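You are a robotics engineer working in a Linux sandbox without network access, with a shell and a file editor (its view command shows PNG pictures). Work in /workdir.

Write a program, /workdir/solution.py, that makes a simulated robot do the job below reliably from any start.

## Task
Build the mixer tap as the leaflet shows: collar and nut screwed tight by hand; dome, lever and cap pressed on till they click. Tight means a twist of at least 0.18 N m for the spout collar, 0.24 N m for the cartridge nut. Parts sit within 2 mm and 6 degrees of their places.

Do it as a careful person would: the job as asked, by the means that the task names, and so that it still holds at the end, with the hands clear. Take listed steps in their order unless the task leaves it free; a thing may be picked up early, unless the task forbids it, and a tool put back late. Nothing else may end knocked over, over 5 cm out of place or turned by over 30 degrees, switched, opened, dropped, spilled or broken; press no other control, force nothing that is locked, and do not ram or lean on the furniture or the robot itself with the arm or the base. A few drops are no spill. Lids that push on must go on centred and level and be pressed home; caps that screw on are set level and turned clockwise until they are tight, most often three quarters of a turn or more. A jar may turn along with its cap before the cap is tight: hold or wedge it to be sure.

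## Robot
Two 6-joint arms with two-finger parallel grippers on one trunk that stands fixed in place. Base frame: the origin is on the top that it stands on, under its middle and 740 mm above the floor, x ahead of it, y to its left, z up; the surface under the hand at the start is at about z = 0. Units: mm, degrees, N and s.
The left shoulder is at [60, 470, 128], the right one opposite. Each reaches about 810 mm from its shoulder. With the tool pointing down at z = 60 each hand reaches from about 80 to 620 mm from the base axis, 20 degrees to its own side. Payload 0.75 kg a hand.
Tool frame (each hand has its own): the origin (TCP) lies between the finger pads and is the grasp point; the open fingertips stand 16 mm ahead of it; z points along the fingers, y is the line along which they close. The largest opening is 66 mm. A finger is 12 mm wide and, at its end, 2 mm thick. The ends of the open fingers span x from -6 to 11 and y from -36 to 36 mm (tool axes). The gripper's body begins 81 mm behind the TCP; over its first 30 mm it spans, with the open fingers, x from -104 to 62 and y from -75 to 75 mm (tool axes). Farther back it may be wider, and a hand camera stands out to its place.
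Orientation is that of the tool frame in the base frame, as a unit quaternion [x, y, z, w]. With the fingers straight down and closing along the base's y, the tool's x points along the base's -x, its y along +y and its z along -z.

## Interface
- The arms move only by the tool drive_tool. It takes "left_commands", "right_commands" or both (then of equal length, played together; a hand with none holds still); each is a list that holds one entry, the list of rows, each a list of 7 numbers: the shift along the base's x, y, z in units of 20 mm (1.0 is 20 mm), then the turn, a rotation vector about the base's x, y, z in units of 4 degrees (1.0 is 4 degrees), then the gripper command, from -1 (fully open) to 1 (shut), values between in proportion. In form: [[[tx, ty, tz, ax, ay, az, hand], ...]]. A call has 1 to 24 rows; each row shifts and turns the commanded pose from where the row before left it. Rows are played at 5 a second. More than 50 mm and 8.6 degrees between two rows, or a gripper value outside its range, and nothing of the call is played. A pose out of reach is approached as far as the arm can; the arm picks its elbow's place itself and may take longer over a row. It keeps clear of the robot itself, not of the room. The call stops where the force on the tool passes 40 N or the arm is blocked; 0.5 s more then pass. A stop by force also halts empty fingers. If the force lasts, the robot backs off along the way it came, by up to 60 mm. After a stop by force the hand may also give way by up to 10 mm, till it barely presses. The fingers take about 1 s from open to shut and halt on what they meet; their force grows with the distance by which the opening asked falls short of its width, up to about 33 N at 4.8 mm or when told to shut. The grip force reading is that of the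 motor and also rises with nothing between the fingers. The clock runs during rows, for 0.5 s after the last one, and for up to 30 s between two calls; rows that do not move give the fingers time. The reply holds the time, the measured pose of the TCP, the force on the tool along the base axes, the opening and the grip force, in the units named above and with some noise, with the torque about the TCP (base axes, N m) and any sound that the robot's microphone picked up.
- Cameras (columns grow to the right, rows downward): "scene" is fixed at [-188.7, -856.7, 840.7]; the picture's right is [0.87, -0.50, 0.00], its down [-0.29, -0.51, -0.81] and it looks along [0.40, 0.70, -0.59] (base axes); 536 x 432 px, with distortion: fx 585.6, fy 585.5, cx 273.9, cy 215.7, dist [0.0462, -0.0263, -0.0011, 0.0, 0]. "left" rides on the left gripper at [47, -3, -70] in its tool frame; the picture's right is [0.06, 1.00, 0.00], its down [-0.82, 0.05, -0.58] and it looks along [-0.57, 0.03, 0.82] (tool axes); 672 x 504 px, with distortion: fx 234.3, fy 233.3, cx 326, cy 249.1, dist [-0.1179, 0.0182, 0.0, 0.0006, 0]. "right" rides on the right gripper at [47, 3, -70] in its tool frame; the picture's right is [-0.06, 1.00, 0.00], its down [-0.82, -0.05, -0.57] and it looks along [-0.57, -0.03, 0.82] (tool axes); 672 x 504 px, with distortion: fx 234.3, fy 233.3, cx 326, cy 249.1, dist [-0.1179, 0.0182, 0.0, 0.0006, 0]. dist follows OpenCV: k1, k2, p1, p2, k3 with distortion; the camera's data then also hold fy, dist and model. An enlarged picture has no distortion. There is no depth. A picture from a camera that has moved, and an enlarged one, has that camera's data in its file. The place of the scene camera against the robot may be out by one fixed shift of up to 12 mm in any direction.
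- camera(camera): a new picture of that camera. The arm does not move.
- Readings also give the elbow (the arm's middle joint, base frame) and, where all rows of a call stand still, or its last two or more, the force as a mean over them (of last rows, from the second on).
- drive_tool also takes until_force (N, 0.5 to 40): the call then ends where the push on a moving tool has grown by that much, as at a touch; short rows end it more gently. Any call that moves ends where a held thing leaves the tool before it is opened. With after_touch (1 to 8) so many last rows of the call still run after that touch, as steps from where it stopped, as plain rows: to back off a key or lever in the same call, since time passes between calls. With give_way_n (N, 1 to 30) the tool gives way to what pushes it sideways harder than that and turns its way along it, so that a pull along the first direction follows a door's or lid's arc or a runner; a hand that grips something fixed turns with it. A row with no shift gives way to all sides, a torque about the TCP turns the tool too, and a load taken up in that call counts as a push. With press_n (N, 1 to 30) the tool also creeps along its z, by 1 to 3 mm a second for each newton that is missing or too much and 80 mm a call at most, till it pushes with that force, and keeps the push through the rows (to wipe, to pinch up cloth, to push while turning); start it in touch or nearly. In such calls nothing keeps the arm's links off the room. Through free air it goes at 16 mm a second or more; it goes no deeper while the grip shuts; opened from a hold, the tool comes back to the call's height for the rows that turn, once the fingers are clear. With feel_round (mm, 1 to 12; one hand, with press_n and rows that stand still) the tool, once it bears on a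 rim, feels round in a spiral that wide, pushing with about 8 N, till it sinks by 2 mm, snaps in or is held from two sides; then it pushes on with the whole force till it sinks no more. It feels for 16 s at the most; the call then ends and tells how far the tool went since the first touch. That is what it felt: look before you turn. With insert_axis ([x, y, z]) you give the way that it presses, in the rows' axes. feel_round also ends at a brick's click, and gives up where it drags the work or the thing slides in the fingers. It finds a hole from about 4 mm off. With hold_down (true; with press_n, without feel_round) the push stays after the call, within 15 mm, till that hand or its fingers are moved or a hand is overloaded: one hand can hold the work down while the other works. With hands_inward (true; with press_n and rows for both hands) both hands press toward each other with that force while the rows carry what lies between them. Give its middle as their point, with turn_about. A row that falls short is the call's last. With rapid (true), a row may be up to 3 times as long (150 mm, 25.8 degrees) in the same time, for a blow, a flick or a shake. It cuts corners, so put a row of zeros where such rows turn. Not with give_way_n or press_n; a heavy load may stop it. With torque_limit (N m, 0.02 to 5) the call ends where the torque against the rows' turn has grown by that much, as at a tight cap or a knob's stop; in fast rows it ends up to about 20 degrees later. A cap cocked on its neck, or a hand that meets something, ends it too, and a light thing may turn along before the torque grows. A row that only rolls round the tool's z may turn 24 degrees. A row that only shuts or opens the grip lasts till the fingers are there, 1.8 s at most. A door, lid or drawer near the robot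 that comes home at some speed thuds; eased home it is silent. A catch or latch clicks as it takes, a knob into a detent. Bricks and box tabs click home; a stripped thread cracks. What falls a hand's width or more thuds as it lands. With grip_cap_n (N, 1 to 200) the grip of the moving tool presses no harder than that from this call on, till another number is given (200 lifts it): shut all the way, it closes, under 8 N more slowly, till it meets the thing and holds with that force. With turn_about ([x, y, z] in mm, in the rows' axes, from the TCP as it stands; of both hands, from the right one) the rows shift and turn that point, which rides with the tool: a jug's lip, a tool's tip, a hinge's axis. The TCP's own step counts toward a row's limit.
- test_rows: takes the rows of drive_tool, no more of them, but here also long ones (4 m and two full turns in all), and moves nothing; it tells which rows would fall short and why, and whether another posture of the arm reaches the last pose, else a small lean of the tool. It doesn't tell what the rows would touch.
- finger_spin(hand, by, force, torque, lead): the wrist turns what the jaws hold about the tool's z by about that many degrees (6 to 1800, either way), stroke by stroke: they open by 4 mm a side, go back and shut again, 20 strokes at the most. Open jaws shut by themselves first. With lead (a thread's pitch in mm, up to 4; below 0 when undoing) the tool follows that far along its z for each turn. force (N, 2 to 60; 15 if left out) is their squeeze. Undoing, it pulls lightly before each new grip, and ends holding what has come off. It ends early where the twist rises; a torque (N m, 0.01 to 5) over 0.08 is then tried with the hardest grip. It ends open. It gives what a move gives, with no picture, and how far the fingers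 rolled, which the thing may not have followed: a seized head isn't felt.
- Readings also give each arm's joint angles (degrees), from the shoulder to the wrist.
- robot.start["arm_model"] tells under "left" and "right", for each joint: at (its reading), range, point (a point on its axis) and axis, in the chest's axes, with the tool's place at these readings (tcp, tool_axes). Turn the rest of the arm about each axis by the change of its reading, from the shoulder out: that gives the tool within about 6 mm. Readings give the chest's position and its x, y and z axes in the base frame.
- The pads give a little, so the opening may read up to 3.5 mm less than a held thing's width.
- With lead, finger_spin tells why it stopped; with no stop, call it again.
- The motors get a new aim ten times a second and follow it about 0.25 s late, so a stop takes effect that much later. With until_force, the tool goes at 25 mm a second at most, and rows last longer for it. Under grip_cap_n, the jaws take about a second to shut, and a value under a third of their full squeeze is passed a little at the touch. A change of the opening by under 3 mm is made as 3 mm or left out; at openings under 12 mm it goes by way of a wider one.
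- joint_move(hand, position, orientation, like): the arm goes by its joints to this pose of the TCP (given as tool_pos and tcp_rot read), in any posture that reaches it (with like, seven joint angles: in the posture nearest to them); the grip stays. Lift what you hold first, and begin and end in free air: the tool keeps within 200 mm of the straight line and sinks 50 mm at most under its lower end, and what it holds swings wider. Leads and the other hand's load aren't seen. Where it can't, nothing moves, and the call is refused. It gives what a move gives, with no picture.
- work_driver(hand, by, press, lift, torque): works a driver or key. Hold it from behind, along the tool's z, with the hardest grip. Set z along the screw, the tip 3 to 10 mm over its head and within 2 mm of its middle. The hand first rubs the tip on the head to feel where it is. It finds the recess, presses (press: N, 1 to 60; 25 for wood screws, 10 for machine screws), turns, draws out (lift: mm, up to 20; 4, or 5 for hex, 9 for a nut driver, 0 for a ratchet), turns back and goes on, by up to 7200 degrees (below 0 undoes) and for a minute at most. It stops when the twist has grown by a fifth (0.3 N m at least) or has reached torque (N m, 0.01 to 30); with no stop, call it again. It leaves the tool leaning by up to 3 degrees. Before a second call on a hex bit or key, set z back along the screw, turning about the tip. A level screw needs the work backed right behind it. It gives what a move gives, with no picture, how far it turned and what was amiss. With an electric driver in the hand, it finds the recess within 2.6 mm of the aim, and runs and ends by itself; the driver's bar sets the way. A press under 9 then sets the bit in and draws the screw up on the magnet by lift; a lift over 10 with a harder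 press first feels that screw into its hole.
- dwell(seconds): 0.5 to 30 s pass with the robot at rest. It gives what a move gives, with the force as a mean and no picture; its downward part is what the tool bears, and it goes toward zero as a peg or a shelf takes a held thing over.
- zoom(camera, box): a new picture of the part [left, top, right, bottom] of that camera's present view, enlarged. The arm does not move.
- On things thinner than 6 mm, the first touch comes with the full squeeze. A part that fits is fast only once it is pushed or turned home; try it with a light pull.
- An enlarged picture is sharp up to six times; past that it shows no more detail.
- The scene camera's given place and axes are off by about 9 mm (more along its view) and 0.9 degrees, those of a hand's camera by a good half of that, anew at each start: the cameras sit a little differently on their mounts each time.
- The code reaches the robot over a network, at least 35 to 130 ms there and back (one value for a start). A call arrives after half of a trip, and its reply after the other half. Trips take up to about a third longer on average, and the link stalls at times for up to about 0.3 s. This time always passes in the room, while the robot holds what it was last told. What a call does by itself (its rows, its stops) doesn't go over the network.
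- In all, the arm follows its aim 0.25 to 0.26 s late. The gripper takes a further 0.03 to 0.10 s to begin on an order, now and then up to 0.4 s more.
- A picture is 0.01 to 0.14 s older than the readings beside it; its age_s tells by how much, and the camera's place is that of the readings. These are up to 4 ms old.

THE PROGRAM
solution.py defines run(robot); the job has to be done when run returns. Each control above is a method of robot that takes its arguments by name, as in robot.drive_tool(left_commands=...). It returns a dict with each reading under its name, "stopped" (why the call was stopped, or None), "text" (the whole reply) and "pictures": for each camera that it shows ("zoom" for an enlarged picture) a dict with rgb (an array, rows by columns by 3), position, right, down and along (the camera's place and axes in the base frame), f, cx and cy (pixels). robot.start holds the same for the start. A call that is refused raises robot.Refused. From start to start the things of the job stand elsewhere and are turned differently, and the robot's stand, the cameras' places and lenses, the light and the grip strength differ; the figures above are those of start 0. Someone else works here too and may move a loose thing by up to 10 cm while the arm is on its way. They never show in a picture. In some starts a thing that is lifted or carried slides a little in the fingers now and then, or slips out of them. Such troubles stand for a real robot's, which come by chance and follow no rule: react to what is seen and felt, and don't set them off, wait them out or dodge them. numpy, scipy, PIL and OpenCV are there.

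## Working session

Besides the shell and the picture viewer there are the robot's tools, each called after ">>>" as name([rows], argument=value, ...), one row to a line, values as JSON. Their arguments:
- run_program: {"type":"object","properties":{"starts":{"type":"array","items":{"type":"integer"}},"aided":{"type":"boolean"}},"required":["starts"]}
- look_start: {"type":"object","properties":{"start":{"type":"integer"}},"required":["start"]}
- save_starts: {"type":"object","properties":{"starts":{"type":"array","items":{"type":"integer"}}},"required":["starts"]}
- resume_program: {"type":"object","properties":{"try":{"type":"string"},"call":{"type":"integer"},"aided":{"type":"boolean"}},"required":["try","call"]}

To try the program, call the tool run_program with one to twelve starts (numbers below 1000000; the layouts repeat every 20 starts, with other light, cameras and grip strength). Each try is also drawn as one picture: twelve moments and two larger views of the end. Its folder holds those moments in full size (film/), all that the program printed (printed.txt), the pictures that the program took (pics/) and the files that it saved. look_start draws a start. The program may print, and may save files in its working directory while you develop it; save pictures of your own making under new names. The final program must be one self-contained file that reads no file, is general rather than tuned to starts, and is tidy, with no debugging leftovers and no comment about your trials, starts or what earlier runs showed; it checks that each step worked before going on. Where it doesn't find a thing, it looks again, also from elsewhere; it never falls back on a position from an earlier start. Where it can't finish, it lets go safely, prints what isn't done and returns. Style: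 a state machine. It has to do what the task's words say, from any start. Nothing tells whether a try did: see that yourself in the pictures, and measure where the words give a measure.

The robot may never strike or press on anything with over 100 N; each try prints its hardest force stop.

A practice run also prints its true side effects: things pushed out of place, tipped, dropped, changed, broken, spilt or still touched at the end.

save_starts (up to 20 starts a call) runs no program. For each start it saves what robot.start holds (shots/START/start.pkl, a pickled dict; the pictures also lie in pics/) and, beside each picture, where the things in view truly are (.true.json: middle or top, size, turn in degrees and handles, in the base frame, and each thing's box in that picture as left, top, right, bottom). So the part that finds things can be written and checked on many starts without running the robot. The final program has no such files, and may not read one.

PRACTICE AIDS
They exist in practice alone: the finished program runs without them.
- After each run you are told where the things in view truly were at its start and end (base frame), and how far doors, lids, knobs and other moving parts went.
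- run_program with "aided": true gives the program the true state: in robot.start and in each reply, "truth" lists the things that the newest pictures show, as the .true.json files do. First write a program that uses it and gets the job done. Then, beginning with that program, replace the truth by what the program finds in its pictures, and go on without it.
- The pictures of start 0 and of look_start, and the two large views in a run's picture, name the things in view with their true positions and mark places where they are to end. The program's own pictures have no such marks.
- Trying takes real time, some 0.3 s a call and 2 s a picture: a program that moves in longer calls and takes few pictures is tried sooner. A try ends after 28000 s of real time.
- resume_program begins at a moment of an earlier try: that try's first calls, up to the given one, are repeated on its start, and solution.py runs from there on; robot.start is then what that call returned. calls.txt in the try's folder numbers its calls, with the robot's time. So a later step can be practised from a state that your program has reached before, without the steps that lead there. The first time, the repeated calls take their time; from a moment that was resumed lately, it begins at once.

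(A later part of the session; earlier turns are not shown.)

```bash
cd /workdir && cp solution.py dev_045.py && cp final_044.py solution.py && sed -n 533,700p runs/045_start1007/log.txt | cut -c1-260
```

```text
STATE inspect nut right call 636 t 1280.5 real 1865
   tap moved [-1.46 -1.93] -0.15 tilt [ 0.03 -0.01] dz 0.23
   on tap nut 0.57 116 [-0.39 -0.29  0.3   0.31 -0.78 -0.  ]
   part [ -0.39  -0.29 153.6 ] tilt 0.8 yaw -0.0 truth d [ 0.5  0.3 -0.6] tilt 0 yaw -173.0 open 65.7
STATE choose nut right call 640 t 1285.1 real 1870
STATE examine dome right call 640 t 1285.1 real 1870
   examined 0.53 113 [ 0.42 -0.22  0.6  -0.39  0.34  0.45]
   part [ 161.09 -150.36   11.59] tilt 25.3 yaw 0.6 truth d [-0.4 -0.8 -0.6] tilt 24 yaw -22.0 open 65.7
STATE grasp dome right call 642 t 1291.0 real 1875
   plan right yaw 15 lean 12 pad [-0.  -0.   9.5]
   refit dome 0.52 121 [-0.05  0.28 -0.44  0.36  0.39 -0.17]
        miss [-0.35  4.33 -7.73] side 2.97 [ 4.06  2.56 -0.07]
        miss [-0.1   1.5  -7.71] side 0.49 [ 1.39  1.02 -0.29]
        miss [-1.05  0.13 -8.13] side -0.17 [ 0.81 -0.79  0.41]
        miss [-0.67 -0.42 -4.47] side -0.46 [1.79 0.63 0.31]
        miss [ 0.01 -0.15 -1.73] side -0.32 [2.18 0.44 1.62]
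        miss [ 0.19 -0.16 -0.84] side -0.32 [1.46 1.73 1.21]
        miss [-0.08 -0.41 -0.45] side -0.34 [ 1.9  -0.07  0.62]
   at part [ 0.11 -0.3  -0.46 -0.5   0.9  -0.27] [ 1.9 -0.1  0.6]
   refit dome 0.45 99 [ 0.64  0.71  0.19  0.13 -1.83 -0.06]
   anew 0.45 99 [ 0.65  0.74  0.16  0.18 -1.83 -0.09]
   refit dome 0.37 30 [-0.52 -0.75 -0.56 -2.35 -0.06  2.07]
   anew 0.54 65 [-2.18 -1.53 -1.   -0.15  0.67 -0.15]
   slid? 57 0.54 [ 6.29  1.03  8.76 -1.02 16.02 -0.79]
   part [ 171.2  -146.21   38.72] tilt 42.0 yaw -1.1 truth d [-7.9 -0.9 -5.2] tilt 24 yaw -22.0 open 50.7
STATE bring dome right call 658 t 1311.2 real 1910
   setting 1.3 9
   slab not made out
   top nut 0.57 89 [-1.6  -0.58  0.25]
   refit dome 0.34 29 [-0.49  1.48 -0.03  0.1  -0.23  0.  ]
   anew 0.43 79 [ 2.69  0.63  1.85 -1.48 -9.4   0.79]
   refit dome 0.45 96 [ 0.04 -0.08 -0.32 -0.13 -0.45 -0.06]
   anew 0.46 97 [ 0.06 -0.07 -0.3  -0.17 -0.64 -0.08]
   slid? 55 0.46 [  1.64  -0.43 -11.     2.87 -17.9    0.39]
   part [ 30.58 -10.34 216.99] tilt 10.1 yaw 8.0 truth d [ -2.9  -3.1 -13.8] tilt 18 yaw -15.0 open 50.7
STATE bring dome right call 664 t 1325.2 real 1945
   setting 0.7 25
   slab not made out
   top nut 0.56 158 [-7.62  1.03  2.81]
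   refit dome 0.27 82 [ 0.82  1.   -0.07  0.66 -0.47  0.01]
   anew 0.35 90 [-1.62 -0.94 -3.73  2.81 14.03 -0.15]
   refit dome 0.44 103 [ 0.05 -0.23 -0.02  0.19 -0.17  0.01]
   anew 0.46 99 [ 0.83  0.3  -2.34 -2.51  3.44  0.03]
   slid? 54 0.46 [ -2.9   -1.7  -11.96   6.31  -6.85  -0.19]
   part [ 27.74 -10.39 203.9 ] tilt 9.7 yaw 22.6 truth d [-3.4  0.4 -0.8] tilt 10 yaw -1.0 open 50.7
STATE bring dome right call 669 t 1334.5 real 1981
   setting 0.0 40
   slab not made out
   top nut 0.39 103 [ 3.14 -4.27  0.58]
   refit dome 0.48 99 [ 0.54  0.31 -0.2   0.2   0.14  0.  ]
   part [  4.12   4.48 210.86] tilt 0.1 yaw 40.4 truth d [-8.1  0.5  0.1] tilt 0 yaw 16.0 open 50.7
STATE insert dome right call 672 t 1344.0 real 1990
        miss [-0.58  0.26 -0.02] side 0.63 [3.43 4.16 1.02]
   hover [  0.25  -0.76 177.52] [3.5 4.1 1. ]
        sink [  0.11  -0.63 175.  ] 1.7 [3.1 4.2 0.6]
        sink [  0.09  -0.51 174.84] 4.6 [2.8 2.9 2.4]
        sink [  0.1   -0.17 174.9 ] 7.6 [1.9 2.7 4.4]
        wiggle [ -0.1   -0.78 174.75] [1.7 2.5 2.7]
        wiggle [  0.25  -1.18 174.71] [1.8 1.9 0.3]
   refit dome 0.46 80 [-0.46 -0.42 -0.07 -0.54  0.77 -0.01]
   anew 0.47 77 [-0.46 -0.54 -0.21 -1.2   0.89 -0.  ]
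   part [ -0.21  -1.71 174.5 ] tilt 0.9 yaw 40.7 truth d [-7.8  0.6  0.5] tilt 1 yaw 17.0 open 50.7
SETBACK dome insert it has caught at the rim 
STATE recover dome right call 681 t 1356.9 real 2012
   refit dome 0.47 99 [ 0.33  0.53  0.26  0.92 -1.04  0.01]
   part [  2.65   3.92 219.39] tilt 1.5 yaw 40.7 truth d [-8.4  1.2 -0.4] tilt 1 yaw 17.0 open 50.7
STATE bring dome right call 683 t 1362.0 real 2019
   setting 0.0 40
   slab not made out
   top nut 0.38 164 [ 2.59 -6.07  3.39]
   refit dome 0.48 99 [-0.16  0.21  0.13 -0.04 -0.04 -0.  ]
   part [  1.33   2.02 218.76] tilt 0.8 yaw 40.8 truth d [-8.2  1.   0.2] tilt 1 yaw 17.0 open 50.7
STATE insert dome right call 686 t 1363.8 real 2023
        miss [-0.38  0.04  1.83] side 0.34 [2.14 4.03 0.31]
   hover [ -0.22  -0.97 175.67] [2.2 4.  0.3]
        sink [ -0.18  -0.74 175.19] 2.9 [1.5 2.5 0.4]
        sink [ -0.18  -0.55 175.19] 5.9 [2.  2.6 3.2]
        sink [ -0.09  -0.38 174.97] 8.8 [1.4 2.2 5. ]
        wiggle [  0.35  -0.39 174.88] [2.5 2.8 3.8]
        wiggle [  0.5   -0.59 175.  ] [2.5 2.5 3.5]
   refit dome 0.46 81 [ 0.15 -0.57 -0.32 -0.82  0.53 -0.01]
   anew 0.48 78 [-0.01 -0.67 -0.58 -1.43  1.43 -0.04]
   part [  0.49  -1.26 174.42] tilt 0.8 yaw 41.2 truth d [-8.5  1.1  0.6] tilt 1 yaw 18.0 open 50.5
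SETBACK dome insert it has caught at the rim 
STATE recover dome right call 695 t 1377.3 real 2047
   refit dome 0.48 98 [-0.03  0.56  0.38  1.41 -1.2   0.02]
   part [  2.74   4.1  219.75] tilt 1.8 yaw 41.1 truth d [-8.5  0.1  0.3] tilt 2 yaw 17.0 open 50.5
STATE bring dome right call 697 t 1382.2 real 2054
   setting 0.0 40
   slab not made out
   top nut 0.39 156 [ 2.71 -5.74  2.58]
   refit dome 0.48 99 [ 0.17 -0.09  0.12  0.2  -0.18  0.  ]
   part [  2.65   4.05 208.6 ] tilt 0.5 yaw 40.5 truth d [-7.6  0.9 -0.6] tilt 1 yaw 17.0 open 50.5
STATE insert dome right call 700 t 1384.0 real 2057
        miss [-2.29  0.79  0.96] side 2.35 [3.04 3.75 1.01]
        miss [-0.81  0.7  -5.59] side 1.06 [3.23 4.15 1.41]
        miss [-0.2   0.5  -2.11] side 0.44 [2.36 2.94 0.11]
        miss [ 0.37  0.81 -0.25] side 0.13 [2.25 2.84 1.01]
        miss [-1.42  1.1  -5.67] side 1.79 [2.24 3.44 0.81]
        miss [-0.07  0.88 -1.38] side 0.54 [2.63 4.14 0.71]
        miss [ 0.08  0.53 -1.55] side 0.22 [ 0.69  0.71 -0.5 ]
        miss [ 0.1   0.3  -1.75] side 0.08 [0.68 1.31 0.4 ]
        miss [-0.15 -0.61 -2.16] side -0.21 [2.06 1.84 1.81]
        miss [-0.   -0.64 -0.57] side -0.35 [0.75 2.42 1.4 ]
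   hover [ -0.05   0.56 178.07] [0.8 2.4 1.4]
        sink [  0.14   0.6  174.8 ] 1.3 [1.5 0.1 2.9]
        sink [  0.58   1.5  174.67] 4.1 [1.4 1.  5.4]
        wiggle [  1.36   1.46 174.94] [2.2 2.9 4.4]
        wiggle [  0.89   1.02 174.67] [1.8 1.3 3.8]
   refit dome 0.47 80 [-0.47 -0.51  0.05 -1.56  0.89 -0.01]
   part [  0.41   0.51 174.72] tilt 0.7 yaw 40.5 truth d [-8.4  1.4  0.3] tilt 1 yaw 17.0 open 50.5
SETBACK dome insert it has caught at the rim 
STATE recover dome right call 721 t 1411.3 real 2093
   refit dome 0.5 90 [ 0.4   0.05  0.07  0.17 -0.32  0.01]
   part [  3.7    3.05 216.28] tilt 1.0 yaw 40.3 truth d [-8.6  0.8 -0.3] tilt 1 yaw 17.0 open 50.5
STATE bring dome right call 723 t 1415.5 real 2098
   setting 0.1 40
   slab not made out
   top nut 0.41 158 [ 4.5 -4.6  2.7]
   refit dome 0.5 90 [-0.26  0.09 -0.06  0.24  0.02  0.  ]
   part [  3.6    4.27 215.92] tilt 0.4 yaw 40.4 truth d [-8.5  0.8  0.1] tilt 1 yaw 17.0 open 50.5
STATE insert dome right call 726 t 1417.3 real 2102
        miss [-1.62  0.57  2.61] side 1.67 [3.32 4.85 0.51]
        miss [-0.06  1.28 -5.05] side 0.75 [2.83 3.85 1.01]
        miss [-0.21  0.07 -5.35] side 0.21 [1.76 2.03 0.61]
        miss [-0.02  0.23 -2.67] side 0.14 [2.56 2.84 0.11]
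        miss [-0.02  0.48 -1.42] side 0.28 [1.36 2.52 0.3 ]
        miss [ 0.25  0.08 -0.75] side -0.17 [1.88 1.43 0.31]
   hover [ -0.58  -0.59 178.25] [1.9 1.4 0.3]
        sink [ -0.49  -0.32 175.35] 1.7 [2.3 2.  0.7]
        sink [ -0.38   0.34 174.71] 4.3 [1.7 0.5 4.8]
        wiggle [  0.63   0.03 174.63] [2.1 2.3 3.5]
        wiggle [  1.12  -0.53 174.11] [0.7 0.3 3.6]
   refit dome 0.49 77 [ 0.17 -0.08  0.42 -1.03 -0.07 -0.03]
   part [  1.28  -0.62 174.53] tilt 1.5 yaw 41.1 truth d [-8.   0.5 -0.5] tilt 2 yaw 19.0 open 50.5
SETBACK dome insert it has caught at the rim 
STATE recover dome right call 741 t 1438.0 real 2131
   refit dome 0.49 90 [ 0.32 -0.01 -0.12  0.1  -0.08  0.  ]
   part [  2.56   3.5  214.11] tilt 1.8 yaw 41.0 truth d [-8.3  0.4 -0.1] tilt 2 yaw 19.0 open 50.5
STATE bring dome right call 743 t 1442.2 real 2136
   setting 0.1 40
STATE lay_down dome right call 743 t 1442.2 real 2136
   place [ -80.   -360.     40.05] [-0.  1.  0.] [ 0.3   0.   -0.95]
   refit dome 0.49 89 [-0.    0.43  0.31  0.11  0.01  0.41]
   part [ -79.25 -355.26   60.97] tilt 90.5 yaw -1.1 truth d [-9.6  0.3 -0.9] tilt 90 yaw 90.0 open 50.5
        sink [ -79.66 -349.16   40.56] 0 [ 1.4 -0.1  1.2]
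        sink [ -79.89 -349.7    38.9 ] 1.3 [-0.4  2.2  5. ]
STATE examine dome right call 751 t 1471.2 real 2172
STATE locate dome right call 751 t 1471.2 real 2172
    runners dome [(0.34, [-76.0, -354.0, 40.0], 75), (0.3, [-73.0, -348.0, 36.0], 125), (0.28, [-76.0, -348.0, 40.0], 75)]
    sides [ -78. -350.   38.] 90 [(0.51, 106), (0.41, 174), (0.43, 149)]
    sides [ -78. -357.   39.] 82 [(0.25, 150), (0.3, 119), (0.31, 109)]
    sides [ -76. -349.   35.] 128 [(0.22, 178), (0.21, 209), (0.21, 208)]
    sides [ -78. -351.   38.] 74 [(0.25, 119), (0.22, 151), (0.3, 95)]
    sides [ -79. -356.   41.] 52 [(0.33, 112), (0.27, 117), (0.25, 112)]
    sides [ -72. -346.   39.] 116 [(0.2, 179), (0.22, 91), (0.19, 146)]
    sides [ -78. -350.   38.] 90 [(0.51, 106), (0.41, 174), (0.43, 150)]
    sides [ -81. -353.   41.] 48 [(0.23, 118), (0.19, 109), (0.23, 119)]
    sides [ -77. -354.   36.] 90 [(0.25, 152), (0.28, 110), (0.3, 103)]
    sides [ -78. -350.   38.] 90 [(0.51, 106), (0.41, 174), (0.43, 149)]
    sides [ -78. -350.   38.] 90 [(0.51, 107), (0.41, 175), (0.42, 149)]
    sides [ -78. -357.   39.] 79 [(0.24, 150), (0.31, 119), (0.3, 109)]
    sides [ -79. -356.   41.] 54 [(0.33, 112), (0.28, 116), (0.24, 112)]
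    sides [ -77. -353.   35.] 89 [(0.25, 152), (0.29, 109), (0.31, 102)]
   located 0.41 [ 2.21 -0.69 -0.55  0.94 -0.   -0.01] [(np.float64(0.34), array([ -76., -354.,   40.])), (np.float64(0.3), array([ -73., -348.,   36.]))]
SETBACK dome locate it is not here 
STATE recover dome right call 762 t 1493.5 real 2214
STATE scan dome right call 764 t 1521.3 real 2230
```

```bash
cd /workdir && cat src/m_job.py
```

```text
# ---------------------------------------------------------------- the state machine

MOST_STEPS = 80     # for one part


class Job:
    """Each state does one step, checks it, and gives the next state; a setback leads to recover."""

    def __init__(self, robot):
        self.rig = Rig(robot)
        self.part, self.arm = self.rig.parts[0], self.rig.arms[0]
        self.steps = 0
        self.setbacks = 0
        self.searches = 0
        self.entries = 0
        self.snaps = 0
        self.presses = 0
        self.swings = 0
        self.straight = False

    def run(self, state):
        while state is not None:
            say_state(self, state)
            try:
                state = state()
            except (Setback, ValueError) as setback:    # a fit with nothing to go by ends in a ValueError
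                print(f"{self.part.name}, {state.__name__}: {setback}")
                say('SETBACK', self.part.name, state.__name__, setback, traceback.format_exc() * isinstance(setback, ValueError))
                self.setbacks += 1
                state = self.recover
            self.steps += 1
            if self.steps > MOST_STEPS and state is not None:
                state = self.give_up if self.steps < MOST_STEPS + 4 else None
        missing = [part.name for part in self.rig.parts if not part.done] + ["the spout's direction"] * (not self.straight)
        print("Not done: " + ", ".join(missing) if missing else "The tap is built.")

    def nearest_arm(self, place):
        return min(self.rig.arms, key=lambda arm: size(arm.shoulder - place))

    def sees_hold(self):
        """Makes sure that the part is still in the hand, and tells whether the camera shows where."""
        arm, part = self.arm, self.part
        if not holds(arm, part):
            raise Setback("it has slipped out of the fingers")
        fit = find_in_hand(arm, part)
        if fit.score < GOOD_FIT - 0.06:
            return False
        arm.hold(part, fit.T)
        say_part(self, fit.T)
        return True

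    def check_hold(self):
        """The pose of the part in the hand, as seen now."""
        if not self.sees_hold():
            raise Setback("it can't be made out between the fingers")
        return self.arm.tool @ self.arm.held

    def rule_out_collar(self, closes, T):
        """The collar's rim looks like a ring: makes sure that the ring seen at T is not that."""
        rig, ring = self.rig, self.part
        collar = next(other for other in rig.parts if other.shape is COLLAR)
        guesses = (ring, T), (collar, T), (collar, T @ pose((RING.high - COLLAR.high) * Z))
        fits = [[refit(part, [view], guess, rig.tap_solids()) for view in closes] for part, guess in guesses]
        scores = [np.mean([fit.score for fit in row]) for row in fits]
        say('   ring, collar', np.array(scores))
        if max(scores[1:]) > max(scores[0], GOOD_FIT):
            if collar.T is not None and size(collar.T[:3, 3] - T[:3, 3]) > 30:
                ring.leads.append(collar.T)
            rig.note(ring, None)
            rig.note(collar, fits[np.argmax(scores)][-1].T)
            raise Setback("this one is the collar")

    # finding

    def survey(self):
        survey(self.rig)
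        return self.scan

    def scan(self):
        """Looks over the whole table, each time from other viewpoints."""
        views = overview(self.rig, (0, 20, -20)[self.searches % 3])
        self.part.fallen |= self.searches > 1
        find_parts(self.rig, views)
        self.searches += 1
        return self.choose

    def choose(self):
        part = next((part for part in self.rig.parts if not part.done), None)
        if part is None:
            return self.review
        if part is not self.part:
            self.part, self.steps, self.setbacks, self.searches, self.entries = part, 0, 0, 1, 0
        if part.T is None:
            raise Setback("it was not found")
        return self.examine

    def examine(self):
        """Looks closely at the part where it is believed to lie."""
        rig, part = self.rig, self.part
        if part.fallen:
            return self.locate
        target = carry(part.T, part.shape.core)
        arm = self.arm = self.nearest_arm(target)
        park(arm.other)
        arm.jaws = OPEN
        arm.travel(viewpoint(arm, target, 170, yaw=(0, 30, -30)[self.setbacks % 3]), rest=4)
        views = close_views(arm, part, part.T, 14)
        fit = fit_anew(part, views, part.T, rig.tap_solids())
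        say('   examined', round(fit.score, 2), fit.count, gap(fit.T, part.T))
        if part.shape is RING:
            self.rule_out_collar(views, fit.T)
        if fit.score < GOOD_FIT:
            rig.note(part, None)
            raise Setback("it is not where it was seen")
        rig.note(part, keyed(fit.T, views[0]) if part.shape is CARTRIDGE else fit.T)
        say_part(self, part.T)
        return self.grasp if fit.score > GOOD_FIT + (0.05 if part.has_bar else 0.08) else self.locate

    def locate(self):
        """Looks from three sides at a place where a fallen or doubtful part may be, and works out how it lies there."""
        rig, part, shape, T = self.rig, self.part, self.part.shape, self.part.T
        target, looks = carry(T, shape.core), []
        arm = self.arm = self.nearest_arm(target)
        rig.note(part, None)
        with rig.wary_of(drum(shape.reach + 20, -target[2], min(60, shape.reach)).placed(pose(target))):
            park(arm.other)
            arm.jaws = OPEN
            for yaw in (-60, 60, 0):
                arm.travel(viewpoint(arm, target, 170, yaw=yaw), rest=4)
                looks.append([arm.close_up(target + (shape.turned.reach + 25) * SIX_WAYS), arm.picture()])
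        found = seek(rig, part, [whole for _, whole in looks], T)
        near = [(score, U) for score, U in found if size(carry(U, shape.core) - target) < 25]
        fit = fit_any_way_up(part, looks, [T] + [U for _, U in near[:7]], rig.tap_solids())
        if fit.score < GOOD_FIT + 0.06 and near and near[0][0] > 0.3:
            guesses = [fit.T] + every_way_up(part, looks, near[0][1], rig.tap_solids())
            fit = fit_any_way_up(part, looks, guesses, rig.tap_solids())
        say('   located', round(fit.score, 2), gap(fit.T, T), [(round(a, 2), carry(U, part.shape.core).round()) for a, U in found[:2]])
        if shape is RING:
            self.rule_out_collar([close for close, _ in looks], fit.T)
        if fit.score < GOOD_FIT + 0.02:
            part.leads[:0] = [U for score, U in found[:1] if score > 0.2 and size(carry(U, shape.core) - target) > 15]
            raise Setback("it is not here")
        rig.note(part, keyed(fit.T, looks[-1][0]) if part.shape is CARTRIDGE else fit.T)
        say_part(self, part.T)
        return self.grasp

    # fetching

    def grasp(self):
        """Takes the part, if possible so that it can go straight on the tap."""
        rig, part = self.rig, self.part
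        for part.grip, part.width, part.opening in part.holds:
            plan = plan_grasp(rig, part, part.T) or plan_shift(rig, part)
            if plan is not None:
                break
        else:
            part.failed_grasps.clear()
            if part.fallen and not is_over_tap(part.T):
                return self.push
            part.fallen = True
            raise Setback("no hand can take it as it lies")
        arm, tool = plan
        self.arm, above, up = arm, approach_height(part, part.T, tool), upward(tool)
        part.failed_grasps.append(plan)
        say('   plan', arm.hand, 'yaw', round(hand_yaw(tool)), 'lean', round(between(tool[:3, 2], -Z)), 'pad', carry(inverse(part.T) @ tool, PAD))
        park(arm.other)
        arm.jaws = part.opening
        arm.travel(arm.posture(shifted(tool, above * up)), rest=3)
        fit = find_near(arm, part, part.T, rig.tap_solids())
        if fit.score < GOOD_FIT - 0.05 or between(fit.T[:3, 2], part.T[:3, 2]) > 10:
            raise Setback("it no longer lies as it did")
        tool = shifted(tool, carry(fit.T, part.grip * Z) - carry(part.T, part.grip * Z))
        rig.note(part, fit.T)
        arm.come_down(tool, PAD, 1.2, drop=above - 5, tries=2, up=up)
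        say('   at part', gap(tool, arm.tool), arm.reads('contact_force'))
        if (carry(arm.tool, PAD) - carry(tool, PAD)) @ up > 4:
            raise Setback("the fingers do not get down beside it")
        arm.set_jaws(0)
        if not holds(arm, part):
            raise Setback("the fingers did not close on it")
        arm.hold(part, part.T)
        rig.solids[part.name], part.leads = [], []
        if is_over_tap(part.T):
            self.lift_off()
        else:
            if not part.fallen and tilt(part.T) < 7 and (part.has_bar or part.T[2, 3] > BOARD_TOP + 6):
                holder = drum(part.shape.radius, 0, part.T[2, 3] + part.shape.high)
                rig.solids[part.name + "'s holder"] = [holder.placed(pose(part.T[:3, 3] * [1, 1, 0]))]
            arm.glide(raised(arm.tool, part.lift), 5, rest=3)
        self.check_hold()
        part.failed_grasps.clear()
        return self.bring

    def push(self):
        """Pushes a part that no hand can take away from its neighbours."""
        rig, part = self.rig, self.part
        plan = plan_push(rig, part)
        if plan is None:
            raise Setback("no hand can get at it")
        arm, tool, shift = plan
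        self.arm, above = arm, carry(part.T, part.shape.skin)[:, 2].max() - carry(tool, FINGERTIP)[2] + 12
        park(arm.other)
        arm.jaws = 0.0
        arm.travel(arm.posture(raised(tool, above)), rest=0)
        arm.come_down(tool, FINGERTIP, 2.0, drop=above - 5, tries=1)
        say('   push', shift, gap(arm.tool, tool), arm.force)
        arm.glide(shifted(tool, shift), 3)
        say('   pushed', gap(arm.tool, shifted(tool, shift)), arm.force)
        arm.glide(shifted(tool, shift - 6 * unit(shift) + above * Z), 8)
        rig.note(part, shifted(part.T, 25 * unit(shift)))
        return self.examine

    def bring(self):
        """Brings the part over the tap."""
        arm, part = self.arm, self.part
        cost, turn = setting_turn(arm, part, arm.held)
        say('   setting', round(cost, 1), round(turn))
        if cost == np.inf or self.entries > 3:
            return self.lay_down
        arm.travel(arm.posture(part.at(part.clear + 14, turn) @ inverse(arm.held)), step=22, rest=3)
        follow_tap(self.rig, arm.picture(), part.solids(arm.tool @ arm.held))
        T = self.check_hold()
        return self.insert if tilt(T) < 6 else self.bring

    def lay_down(self):
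        """Lays the part on a free place of the board, turned so that it can be taken better."""
        rig, arm, part = self.rig, self.arm, self.part
        tools = [tool for _, tool in laying_ways(arm, part, arm.held, resting_places(rig, part), 12)]
        as_new = next(one for one in leaflet_parts() if one.name == part.name)
        tools = [tool for tool in tools if arm.route(arm.posture(raised(tool, 22)), 6) is not None]
        if not tools:
            raise Setback("there is no place to lay it down")
        place = next((tool for tool in tools if plan_grasp(rig, as_new, tool @ arm.held) is not None), tools[0]) @ arm.held
        say('   place', place[:3, 3], place[:3, 2], place[:3, 0])
        arm.travel(arm.posture(raised(place, 22) @ inverse(arm.held)), step=22, rest=2)
        self.sees_hold()
        arm.glide(raised(place, 5) @ inverse(arm.held), 3)
        arm.sink(carry(arm.held, part.grip * Z), carry(place, part.grip * Z) - 0.5 * Z)
        rig.note(part, arm.tool @ arm.held)
        part.fallen, self.entries = True, 0
        arm.let_go(part.opening)
        withdraw(arm)
        return self.examine

    # mounting

    def insert(self):
        """Lowers the part onto the tap. It is aimed a little short, since the hand gives outward when it bears."""
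        rig, arm, part = self.rig, self.arm, self.part
        turn, point = setting_turn(arm, part, arm.held)[1], arm.held[:3, 3]
        aim = -(0.6, 1.1, 0.1)[self.entries % 3] * along(bearing(arm, np.zeros(3)))
        self.entries, self.snaps, self.presses = self.entries + 1, rig.snaps, 0
        if not arm.come_down(shifted(part.at(part.entry + 2.5, turn), aim) @ inverse(arm.held), point, 0.7):
            raise Setback("the hand does not settle over the tap")
        say('   hover', (arm.tool @ arm.held)[:3, 3], arm.reads('contact_force'))
        depth, entered = max(part.entry - 6, part.rest - 1.5), max(part.entry - 3.5, part.rest + 1.5)
        arm.sink(point, aim + depth * Z, part.push, entered - depth)
        T = self.check_hold()
        for width in (4, 6) if part.push > 5 else ():
            if T[2, 3] > entered and tilt(T) < 6:
                arm.feel_round(width)
                T = self.check_hold()
        if T[2, 3] > entered or tilt(T) > 8:
            raise Setback("it has caught at the rim")
        depth = part.seat if part.shape is CARTRIDGE and abs(wrap(turn - part.turn)) < 1 else part.rest
        if T[2, 3] > depth + 1:
            arm.sink(carry(arm.held, part.grip * Z), (depth + part.grip - 1.5) * Z, max(5, part.push), 4)
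        T = arm.tool @ arm.held
        say('   down', T[:3, 3], round(tilt(T), 1), arm.reads('contact_force'))
        if T[2, 3] > part.rest + max(2.5, (part.entry - part.rest) / 7) or not holds(arm, part):
            raise Setback("it does not go down")
        part.mounted, part.wound = True, 0.0
        rig.note(part, part.at(part.rest, heading(T[:3, 0])))
        part.grip, part.width, part.opening = part.holds[0]
        arm.let_go(part.opening)
        return self.fasten if part.twist or part.tip_gap else self.inspect

    def fasten(self):
        return self.screw if self.part.twist else self.press if self.part.tip_gap else self.key

    def winder(self):
        """The nearer hand, opened round the part."""
        arm = self.nearest_arm(np.zeros(3))
        if arm is not self.arm:
            withdraw(self.arm)
        self.arm = arm
        winder = Winder(arm, self.part)
        winder.reach()
        return winder

    def screw(self):
        self.winder().screw()
        self.part.fastened = True
        self.arm.set_jaws(self.part.opening)
        return self.inspect

    def key(self):
        self.winder().key()
        self.arm.set_jaws(self.part.opening)
        return self.inspect

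    def press(self):
        """Presses the part home. One that has clicked on the way in, or won't click, gets a firm push all the same."""
        withdraw(self.arm)
        if self.arm is not self.nearest_arm(np.zeros(3)):
            park(self.arm)
            self.arm = self.arm.other
        press_home(self.arm, self.part, 32 if self.rig.snaps > self.snaps else 42)
        self.presses += 1
        self.part.fastened = self.rig.snaps > self.snaps or self.presses > 1
        return self.inspect

    def inspect(self):
        """Backs away and sees how the part sits: in its place, still to be fastened, askew, or not on the tap."""
        rig, arm, part = self.rig, self.arm, self.part
        withdraw(arm)
        if arm.jaws < OPEN:
            arm.set_jaws(OPEN)
        follow_tap(rig, arm.picture())
        fit = find_on_tap(arm, part, [part.seat] if part.fastened else [part.seat, min(part.rest, part.seat + 4)])
        if fit.score < GOOD_FIT + 0.05:
            arm.travel(viewpoint(arm, part.rest * Z, 190, 40, (0, 30, -30)[self.setbacks % 3]), rest=4)
            follow_tap(rig, arm.picture())
            fit = find_on_tap(arm, part, np.arange(part.seat, part.clear + 5, 4))
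        say_part(self, fit.T)
        height, play = fit.T[2, 3], 3.5 if part.shape in (RING, SPOUT) else 1.8
        part.mounted = fit.score > GOOD_FIT and height < part.rest + 3.5 and tilt(fit.T) < 7
        part.done = part.mounted and height < part.seat + play and (part.fastened or not (part.twist or part.tip_gap))
        if part.done:
            rig.note(part, part.at(part.seat))
            return self.choose
        if part.mounted and (part.twist or part.tip_gap or part.shape is CARTRIDGE):
            rig.note(part, part.at(height, heading(fit.T[:3, 0])))
            return self.fasten
        part.mounted = part.fastened = False
        rig.note(part, fit.T if fit.score > GOOD_FIT else None)
        raise Setback("it does not sit on the tap as it should")

    def review(self):
        """Sees whether the spout still points to the front, and swings it there if not."""
        rig = self.rig
        spout = next(part for part in rig.parts if part.shape is SPOUT)
        arm = self.arm = self.nearest_arm(np.zeros(3))
        park(arm.other)
        arm.travel(viewpoint(arm, carry(spout.T, BAR_GRIP / 2), 230, 30, (0, 30, -30)[self.setbacks % 3]), rest=4)
        view = arm.picture()
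        follow_tap(rig, view)
        screens = [solid for solid in rig.tap_solids() if solid not in rig.solids[spout.name]]
        fits = (Fit(SPOUT, [view], spout.at(spout.seat, turn), (0.7, 0.7, 0.7, 1, 1, 2), screens)
                for turn in (0, 5, -5, 10, -10, 15, -15, 20, -20))
        fit = max(fits, key=lambda one: one.score)
        say('   review', round(fit.score, 2), fit.count, gap(fit.T, spout.at(spout.seat, 0)), truth(rig, 'tap spout'), truth(rig, 'tap body'))
        if fit.score < GOOD_FIT - 0.1:
            raise Setback("the spout can't be made out")
        rig.note(spout, spout.at(spout.seat, heading(fit.T[:3, 0])))
        self.straight = abs(heading(fit.T[:3, 0])) < min(3, 1.5 + self.swings / 2)
        if self.straight:
            return self.finish
        self.swings += 1
        straighten(arm, spout)
        return self.review

    # ending, and going on after a setback

    def lift_off(self):
        """Raises the part in the hand clear of the tap, if it is over it."""
        T = self.arm.tool @ self.arm.held
        rise = self.part.clear + 14 - T[2, 3]
        if is_over_tap(T) and rise > 6:
            self.arm.glide(shifted(self.arm.tool, rise * Z - T[:3, 3] * [1, 1, 0]), 4)

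    def recover(self):
        """Gets the hand free, and goes back to the step that has to be done again."""
        rig, arm, part = self.rig, self.arm, self.part
        if "board" not in rig.solids:
            return self.survey
        if arm.held is not None and holds(arm, part):
            self.lift_off()
            return self.bring if self.sees_hold() else self.lay_down
        if arm.held is not None:
            T = arm.tool @ arm.held
            part.fallen, part.mounted = True, is_over_tap(T)
            rig.note(part, T if clearance(carry(T, part.shape.skin), rig.obstacles([part.name])) < 25 else None)
        arm.let_go(max(arm.jaws, part.opening))
        withdraw(arm)
        if part.done:
            return self.choose
        if part.mounted:
            return self.inspect
        if part.T is None:
            rig.note(part, part.next_lead())
        return self.scan if part.T is None else self.examine

    def give_up(self):
        """Puts down what is in the hand, on a free place or else where it is, and takes the hands away."""
        arm = self.arm
        if arm.held is not None and holds(arm, self.part):
            try:
                self.lift_off()
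                self.lay_down()
            except Setback:
                arm.sink(PAD, carry(arm.tool, PAD) * [1, 1, 0])
        arm.let_go(OPEN)
        withdraw(arm)
        return self.finish() if "board" in self.rig.solids else None

    def finish(self):
        for arm in sorted(self.rig.arms, key=is_parked):
            park(arm)
        return None


def run(robot):
    job = Job(robot)
    job.run(job.survey)
```

```bash
cd /workdir && cat src/z_dev.py && cat src/f_survey.py && cat src/b_slab.py
```

```text
# ================================================================ development only
import pickle, time, traceback, os, collections
np.set_printoptions(precision=2, suppress=True, linewidth=170)
LOG = open('log.txt', 'w')
def say(*a):
    print(*a, file=LOG, flush=True)
class Rec:
    def __init__(s, robot):
        s._r = robot; s.start = robot.start; s.Refused = robot.Refused; s.log = [('start', {}, s._lite(robot.start))]; s.n0 = 0
    def _lite(s, r):
        r = dict(r); r['pictures'] = {k: {a: b for a, b in p.items() if a != 'rgb'} for k, p in r.get('pictures', {}).items()}; return r
    def __getattr__(s, n):
        def f(**kw):
            r = getattr(s._r, n)(**kw); s.log.append((n, kw, s._lite(r)))
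            t = [l for l in r['text'].split('\n') if l and not l.startswith(('left', 'right', 'chest', 'time_s', 'taken', 'truth'))]
            if t and n not in ('camera', 'zoom'): say('   #', s.n0 + len(s.log) - 1, n, ' | '.join(t)[:300])
            return r
        return f
VIEWS = {}
Shape.middle = property(lambda s: (s.skin.min(0) + s.skin.max(0)) / 2)
_old_view = Arm._view
def _new_view(self, picture):
    v = _old_view(self, picture); VIEWS[len(self.rig.robot.log) - 1] = dict(T=v.T, q=v.q, hand=self.hand, tool=v.T @ inverse(self.mount), opening=float(self.reads('opening')), held=self.held, white=self.white); return v
Arm._view = _new_view
NAMES = {'lower slide ring': 'slide ring', 'upper slide ring': 'slide ring', 'spout': 'tap spout', 'collar': 'spout collar', 'cartridge': 'tap cartridge', 'nut': 'cartridge nut', 'dome': 'dome cover', 'lever': 'tap lever', 'cap': 'lever cap'}
def truth(rig, name):
    for n, kw, r in rig.robot.log[::-1]:
        t = [t for t in r.get('truth') or [] if t['name'] == name]
        if t: return t
def say_part(job, T):
    rig, p = job.rig, job.part; ts, b = truth(rig, NAMES[p.name]), truth(rig, 'tap body'); x = ''
    if ts and b:
        R = rot((b[0]['yaw'] + 90) * Z); c = carry(T, p.shape.middle - {'cartridge': 2.35}.get(p.name, 0) * Z); f = lambda t: R.T @ (np.array(t['centre']) - [*b[0]['centre'][:2], 0]) - c
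        t = min(ts, key=lambda t: size(f(t))); x = f"truth d {f(t).round(1)} tilt {t['tilt']} yaw {wrap(t['yaw'] - b[0]['yaw'] - 90 * (p.name == 'cartridge'))}"
    say('   part', T[:3, 3], 'tilt', round(tilt(T), 1), 'yaw', round(heading(T[:3, 0]), 1), x, 'open', job.arm.reads('opening'))
def lag(arm):
    return arm.chain.joints(arm.aim, arm.q) - arm.q
T0 = time.time(); RESUME = None; STOP = lambda job, state: False
def say_state(job, state):
    rig = job.rig; n = rig.robot.n0 + len(rig.robot.log) - 1
    say('STATE', state.__name__, job.part.name, job.arm.hand, 'call', n, 't', rig.reading['time_s'], 'real', round(time.time() - T0))
    if state.__name__ not in ('choose', 'fasten', 'survey'): checkpoint(job, state, n)
    if STOP(job, state): raise KeyboardInterrupt
def checkpoint(job, state, n):
    rig = job.rig
    if not os.path.exists('ck_start.pkl'): pickle.dump((rig.start, rig.slab.image, rig.slab.known), open('ck_start.pkl', 'wb'))
    CK[n, state.__name__] = pickle.dumps(dict(solids={k: [(s.T, s.half, s.is_round) for s in v] for k, v in rig.solids.items()}, snaps=rig.snaps,
             arms=[{k: v for k, v in a.__dict__.items() if k not in ('rig', 'chain')} for a in rig.arms],
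             parts=[{k: v for k, v in p.__dict__.items() if k in ('T', 'mounted', 'done', 'fastened', 'wound', 'fallen', 'leads')} for p in rig.parts], reading=rig.robot._lite(rig.reading),
             job={k: v for k, v in job.__dict__.items() if k not in ('rig', 'arm', 'part', 'ruled_out') and not callable(v)}, arm=rig.arms.index(job.arm), part=rig.parts.index(job.part)))
    pickle.dump(CK, open('ck.pkl', 'wb'))
CK = {}
def restore(robot, run, n, name=None):
    cks = pickle.load(open(f'/workdir/runs/{run}/ck.pkl', 'rb')); key = [k for k in cks if k[0] == n and name in (None, k[1])][0]; d = pickle.loads(cks[key])
    now = robot.start; robot.start, *slab = pickle.load(open(f'/workdir/runs/{run}/ck_start.pkl', 'rb')); job = Job(robot); rig = job.rig; robot.n0 = n
    rig.reading = now if 'left_tool_pos' in now else d['reading']; rig.snaps = d['snaps']
    rig.slab.image, rig.slab.known = slab; rig.solids = {k: [Solid(*s) for s in v] for k, v in d['solids'].items()}
    for a, s in zip(rig.arms, d['arms']): a.__dict__.update(s)
    for p, s in zip(rig.parts, d['parts']): p.__dict__.update(s)
    job.__dict__.update(d['job']); job.arm, job.part = rig.arms[d['arm']], rig.parts[d['part']]
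    return job, getattr(job, key[1])
def main(job, state): job.run(state)
def run(robot):
    robot = Rec(robot)
    if RESUME: job, state = restore(robot, *RESUME)
    else: job = Job(robot); state = job.survey
    try: main(job, state)
    except KeyboardInterrupt: pass
    except Exception: print(traceback.format_exc()[-400:]); say(traceback.format_exc())
    finally:
        pickle.dump(robot.log, open('log.pkl', 'wb')); pickle.dump(dict(views=VIEWS), open('state.pkl', 'wb')); say('real', round(time.time() - T0), 'cpu', round(time.process_time()))


# ---------------------------------------------------------------- finding the tap and calibrating on it

SURVEY = [(0, 30, 0, 330), (45, 40, 25, 300), (-35, 45, -20, 290),
          (-45, 10, 30, 260), (10, 5, -35, 290), (55, 12, -10, 250)]    # yaw, lean, roll, distance


def bearing(arm, place):
    return heading(place - arm.shoulder)


def rest_posture(arm):
    """Up near the shoulder, out of the other arm's way."""
    yaw = 0.55 * bearing(arm, np.zeros(3))
    return arm.posture(pose(arm.shoulder * [1, 1, 0] + 270 * along(yaw) + 250 * Z, hand_axes(yaw, 10)))


def is_parked(arm):
    return np.abs(rest_posture(arm) - arm.q).max() < 8


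def park(arm):
    if not is_parked(arm):
        arm.travel(rest_posture(arm), rest=0)


def survey_views(arm, target):
    """Pictures of a place from well above it, with the wrist turned this way and that."""
    views, inward = [], -np.sign(bearing(arm, target))
    for yaw, lean, roll, distance in SURVEY:
        for ease in range(0, 30, 5):
            T = arm.facing(target, distance, bearing(arm, target) + inward * yaw * (1 - ease / 60), lean + ease, roll)
            q = arm.posture(raised(T, max(0, 215 - T[2, 3])))
            if q is not None and arm.route(q) is not None:
                arm.travel(q, rest=5)
                views.append(arm.picture())
                break
    return views


def survey(rig):
    """Finds the tap, and learns where each hand and its camera truly are."""
    unseen = box([-200, -450, 0], [200, 450, 110]), box([-120, -150, 0], [120, 150, 175]), box([210, -450, 0], [600, 450, 290])
    views = []
    for target in ([0, 0, SLAB_TOP], [-60, 110, SLAB_TOP], [-60, -110, SLAB_TOP]):
        with rig.wary_of(*unseen):
            for arm in rig.arms:
                park(arm.other)
                views += survey_views(arm, np.array(target))
        if calibrate_on_slab(rig, views):
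            rig.solids["board"] = [box([*-BOARD_HALF, 0], [*BOARD_HALF, BOARD_TOP])]
            rig.solids["slab"] = [box([*-SLAB_HALF, 0], [*SLAB_HALF, SLAB_TOP])]
            rig.solids["column"] = [drum(26, SLAB_TOP, 90), drum(22.5, 90, COLUMN_TOP)]
            return
    raise Setback("the tap body was not found")


def calibrate_on_slab(rig, views):
    for view in views:
        view.T = view.arm.tool_at(view.q) @ view.arm.mount
    if not rig.slab.learn(views):
        return False
    for arm in rig.arms:
        for _ in range(2):
            own = [view for view in views if view.arm is arm]
            arm.sightings = [(view.q, view.T) for view in own if rig.slab.locate(view, 24) is not None]
            if len(arm.sightings) < 2 or arm.calibrate() > 0.2:
                return False
            for view in own:
                view.T = arm.tool_at(view.q) @ arm.mount
                view.free = clear_of_fingers(view, arm.tool_at(view.q), OPEN, 1.0)
        tones = np.vstack([view.read(view.tones, pixels)[view.shows(pixels)]
                           for view in own for pixels in [view.pixels(rig.slab.grid[8:-8:4, 8:-8:4])]])
        arm.white = float(np.median(tones[:, 0] - tones[:, 2]))
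    return all(len(arm.sightings) >= 5 for arm in rig.arms)


def follow_tap(rig, view, hanging=()):
    """Moves the frame along with the tap, if this picture shows enough of the slab; gives the frame's change.

    With the solids of a part that hangs over the tap, it goes by the topmost part where the slab is hidden.
    """
    believed, top = view.T, COLUMN_TOP * Z
    for turn in (0, 10, -10, 20, -20, 30, -30):
        view.T = turned(believed, turn * Z, np.zeros(3))
        if rig.slab.locate(view, 24) is not None:
            break
    else:
        view.T = believed
        say('   slab not made out')
        return follow_top(rig, view, hanging) if hanging else pose()
    error = view.T @ inverse(believed)
    change = pose((carry(error, top) - top) * [1, 1, 0], rot(heading(error[:3, 0]) * Z))
    say('   tap moved', change[:2, 3], round(heading(error[:3, 0]), 2), 'tilt', rotvec(error[:3, :3])[:2], 'dz', round((carry(error, top) - top)[2], 2))
    rig.tap_moved(change)
    view.T = change @ believed
    return change


def follow_top(rig, view, hanging):
    change = pose()
    for top in [part for part in rig.parts if part.done and part.shape is not CARTRIDGE][-1:]:
        screens = [solid for solid in rig.tap_solids() if solid not in rig.solids[top.name]] + hanging
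        fit = Fit(top.shape.turned, [view], top.T, (2, 2, 1.5, 0.3, 0.3, 0.01), screens)
        say('   top', top.name, round(fit.score, 2), fit.count, (fit.T - top.T)[:3, 3])
        if fit.score > GOOD_FIT + 0.05 and fit.count > 40:
            change = pose(-fit.T[:3, 3] * [1, 1, 0])
    rig.tap_moved(change)
    return change


# ---------------------------------------------------------------- the granite slab as a landmark

SLAB_TOP = 50.0
SLAB_HALF = np.array([75.0, 85.0])
DOTS = np.array([[-45.0, 50.0, SLAB_TOP], [-45.0, -50.0, SLAB_TOP]])
DOT_RADIUS = 8.0


def dot_colours(rgb):
    """How red and how blue each pixel is."""
    r, g, b = np.moveaxis(rgb.astype(np.float32), -1, 0)
    total = r + g + b + 30
    return np.maximum(r - 2 * g + b, 0) / total, np.maximum(b - r, 0) / total


def find_dots(view, around, reach):
    """The pixels of the red and the blue dot, searched for round a place; None if not both show."""
    grid = level_grid(around[0] - reach, around[0] + reach, around[1] - reach, around[1] + reach, SLAB_TOP, 1.0)
    pixels = view.pixels(grid)
    colours = dot_colours(view.read(view.rgb, pixels))
    grey = view.read(view.grey, pixels)
    speckle = blur(np.abs(grey - blur(grey, 3)) / (blur(grey, 3) + 20), 10)
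    found = []
    for colour in colours:
        score = blur(colour, 4) - blur(colour, 12)
        peaks = np.argwhere((score == cv2.dilate(score, np.ones((15, 15)))) & (score > 0.04))
        found.append([(score[tuple(p)], p) for p in peaks])
    pairs = [(a * b * speckle[tuple((p + q) // 2)], p, q) for a, p in found[0] for b, q in found[1]
             if abs(size(p - q) - 100) < 16 and speckle[tuple((p + q) // 2)] > 0.04]
    if not pairs:
        return None
    middles = []
    for which, cell in enumerate(max(pairs, key=lambda pair: pair[0])[1:]):
        middle = grid[tuple(cell)]
        for _ in range(2):
            patch = middle + level_grid(-13, 13, -13, 13, 0, 0.25)
            pixels = view.pixels(patch)
            if not view.shows(pixels[20:-20, 20:-20]).all():
                return None
            r, g, b = np.moveaxis(view.read(view.rgb.astype(np.float32), pixels), -1, 0)
            colour, radius = b - r if which else r - g, np.linalg.norm(patch - middle, axis=-1)
            inner, outer = np.median(colour[radius < 5]), np.median(colour[radius > 11])
            weight = np.clip(((colour - outer) / (inner - outer + 1e-6) - 0.3) / 0.4, 0, 1) * (radius < 12)
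            if not 0.6 < weight.sum() / 16 / (np.pi * DOT_RADIUS ** 2) < 1.5:
                return None
            middle = (patch * weight[..., None]).sum((0, 1)) / weight.sum()
        middles.append(middle)
    return view.pixels(middles)


def fit_camera(view, points, pixels, prior):
    """Moves the view's camera till the points fall on their pixels; gives the misses in pixels."""
    step = descend(lambda x: (view.pixels(points, moved(view.T, x)) - pixels).ravel(),
                   np.repeat(prior, 3), (np.inf, 2.0, 1.0, 0.5, 0.3))
    view.T = moved(view.T, step)
    return np.linalg.norm(pixels - view.pixels(points), axis=1)


class Slab:
    """A map of the slab's speckles, learned at the start, that tells where a camera truly is."""

    CELL = 0.75

    def __init__(self):
        self.grid = level_grid(-SLAB_HALF[0], SLAB_HALF[0], -SLAB_HALF[1], SLAB_HALF[1], SLAB_TOP, self.CELL)
        self.image = self.known = None

    @staticmethod
    def _speckles(view, grid):
        grey = view.read(view.grey, view.pixels(grid), cv2.INTER_CUBIC)
        grey = grey - blur(grey, 6)
        return grey / np.sqrt(blur(grey * grey, 6) + 9)

    def _open_to(self, view):
        """The cells that neither the fingers nor the column hide."""
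        seen = view.shows(view.pixels(self.grid))
        for height in np.arange(SLAB_TOP, min(166, view.eye[2]), 6):
            share = (height - SLAB_TOP) / (view.eye[2] - SLAB_TOP)
            crossing = self.grid + share * (view.eye - self.grid)
            seen &= np.hypot(crossing[..., 0], crossing[..., 1]) > 32 - 6 * (height > 95)
        return seen

    def draw(self, views):
        images = np.array([self._speckles(view, self.grid) for view in views])
        weights = np.array([self._open_to(view) * (view.eye[2] - SLAB_TOP) ** 2
                            / np.linalg.norm(self.grid - view.eye, axis=-1) ** 4 for view in views])
        self.known = weights.sum(0) > 0
        self.image = ((images * weights).sum(0) / (weights.sum(0) + 1e-15)).astype(np.float32)

    def _match(self, view, reach, step, least):
        """Points of the map and the pixels where the view shows them."""
        half, margin = 12, (reach + 0.01) * self.CELL
        grid = level_grid(-SLAB_HALF[0] - margin, SLAB_HALF[0] + margin,
                          -SLAB_HALF[1] - margin, SLAB_HALF[1] + margin, SLAB_TOP, self.CELL)
        image = self._speckles(view, grid)
        points, seen = [], []
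        for i in range(half + 3, self.image.shape[0] - half - 3, step):
            for j in range(half + 3, self.image.shape[1] - half - 3, step):
                rows, columns = slice(i - half, i + half + 1), slice(j - half, j + half + 1)
                if not self.known[rows, columns].all():
                    continue
                window = image[i - half:i + half + 1 + 2 * reach, j - half:j + half + 1 + 2 * reach]
                score = cv2.matchTemplate(window, self.image[rows, columns], cv2.TM_CCOEFF_NORMED)
                peak = summit(score) if score.max() > least else None
                if peak is not None:
                    points.append(self.grid[i, j])
                    seen.append(grid[i, j] + np.r_[peak, 0] * self.CELL)
        return np.reshape(points, (-1, 3)), np.reshape(seen, (-1, 3))

    def locate(self, view, reach=12):
        """Corrects the view's pose; gives the matched points and pixels, or None if too few show."""
        guess = view.T
        points, seen = self._match(view, reach, 16, 0.55)
        if len(points) >= 8:
            _, agree = cv2.estimateAffine2D(points[:, :2].copy(), seen[:, :2].copy(), ransacReprojThreshold=2.0)
            agree = np.zeros(len(points), bool) if agree is None else agree.ravel() > 0
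            points, seen = points[agree], seen[agree]
        for _ in range(2):
            if len(points) >= 8:
                fit_camera(view, points, view.pixels(seen), (0.02, 0.06))
                points, seen = self._match(view, 3, 12, 0.65)
        if len(points) >= 25:
            pixels = view.pixels(seen)
            good = fit_camera(view, points, pixels, (0.005, 0.015)) < 0.5
            if good.sum() >= 25 and np.linalg.svd(points[good] - points[good].mean(0))[1][1] > 100:
                return points[good], pixels[good]
        view.T = guess
        return None

    def learn(self, views):
        """Makes the map from views whose poses are rough, and finds their true poses with it."""
        dots = {view: find_dots(view, DOTS.mean(0), 150) for view in views}
        dots = {view: pixels for view, pixels in dots.items() if pixels is not None}
        rough = {view: view.T for view in dots}
        for first in sorted(dots, key=lambda view: -self._open_to(view).mean() * unit(view.eye - SLAB_TOP * Z)[2]):
            for view, pixels in dots.items():
                view.T = rough[view]
                fit_camera(view, DOTS, pixels, (0.02, 0.15))
            for allowed in (8.0, 1.0):
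                self.draw([first])
                matches = {view: self.locate(view, 24) for view in dots}
                matches = {view: match for view, match in matches.items()
                           if match is not None and np.abs(view.pixels(DOTS) - dots[view]).max() < allowed}
                if len(matches) < max(4, len(dots) / 2) or first not in matches:
                    break
                self._adjust(first, matches, dots)
            else:
                self.draw(list(matches))
                return True
        return False

    @staticmethod
    def _adjust(first, matches, dots):
        """Fits all cameras at once; the map's points stay on the rays of the first one."""
        views = list(matches)
        rays = {view: (matches[view][0] - first.eye) @ first.T[:3, :3] for view in views}

        def misses(view, x):
            T, anchor = moved(view.T, x[:6]), moved(first.T, x[6:])
            ray = rays[view] @ anchor[:3, :3].T
            points = anchor[:3, 3] + ray * ((SLAB_TOP - anchor[2, 3]) / ray[:, 2:])
            return np.r_[view.pixels(points, T) - matches[view][1], view.pixels(DOTS, T) - dots[view]].ravel()

        for soft in (np.inf, np.inf, 1.0, 0.4, 0.2, 0.2):
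            blocks, values = [], []
            for k, view in enumerate(views):
                now, slopes = linearised(lambda x: misses(view, x), np.zeros(12))
                weight = 1 / np.sqrt(1 + (now / soft) ** 2)
                block = np.zeros((len(now), len(views), 6))
                block[:, k] += slopes[:, :6]
                block[:, views.index(first)] += slopes[:, 6:]
                blocks.append(block.reshape(len(now), -1) * weight[:, None])
                values.append(-now * weight)
            for view, step in zip(views, solve(np.vstack(blocks), np.concatenate(values), 0.003).reshape(-1, 6)):
                view.T = moved(view.T, step)
```

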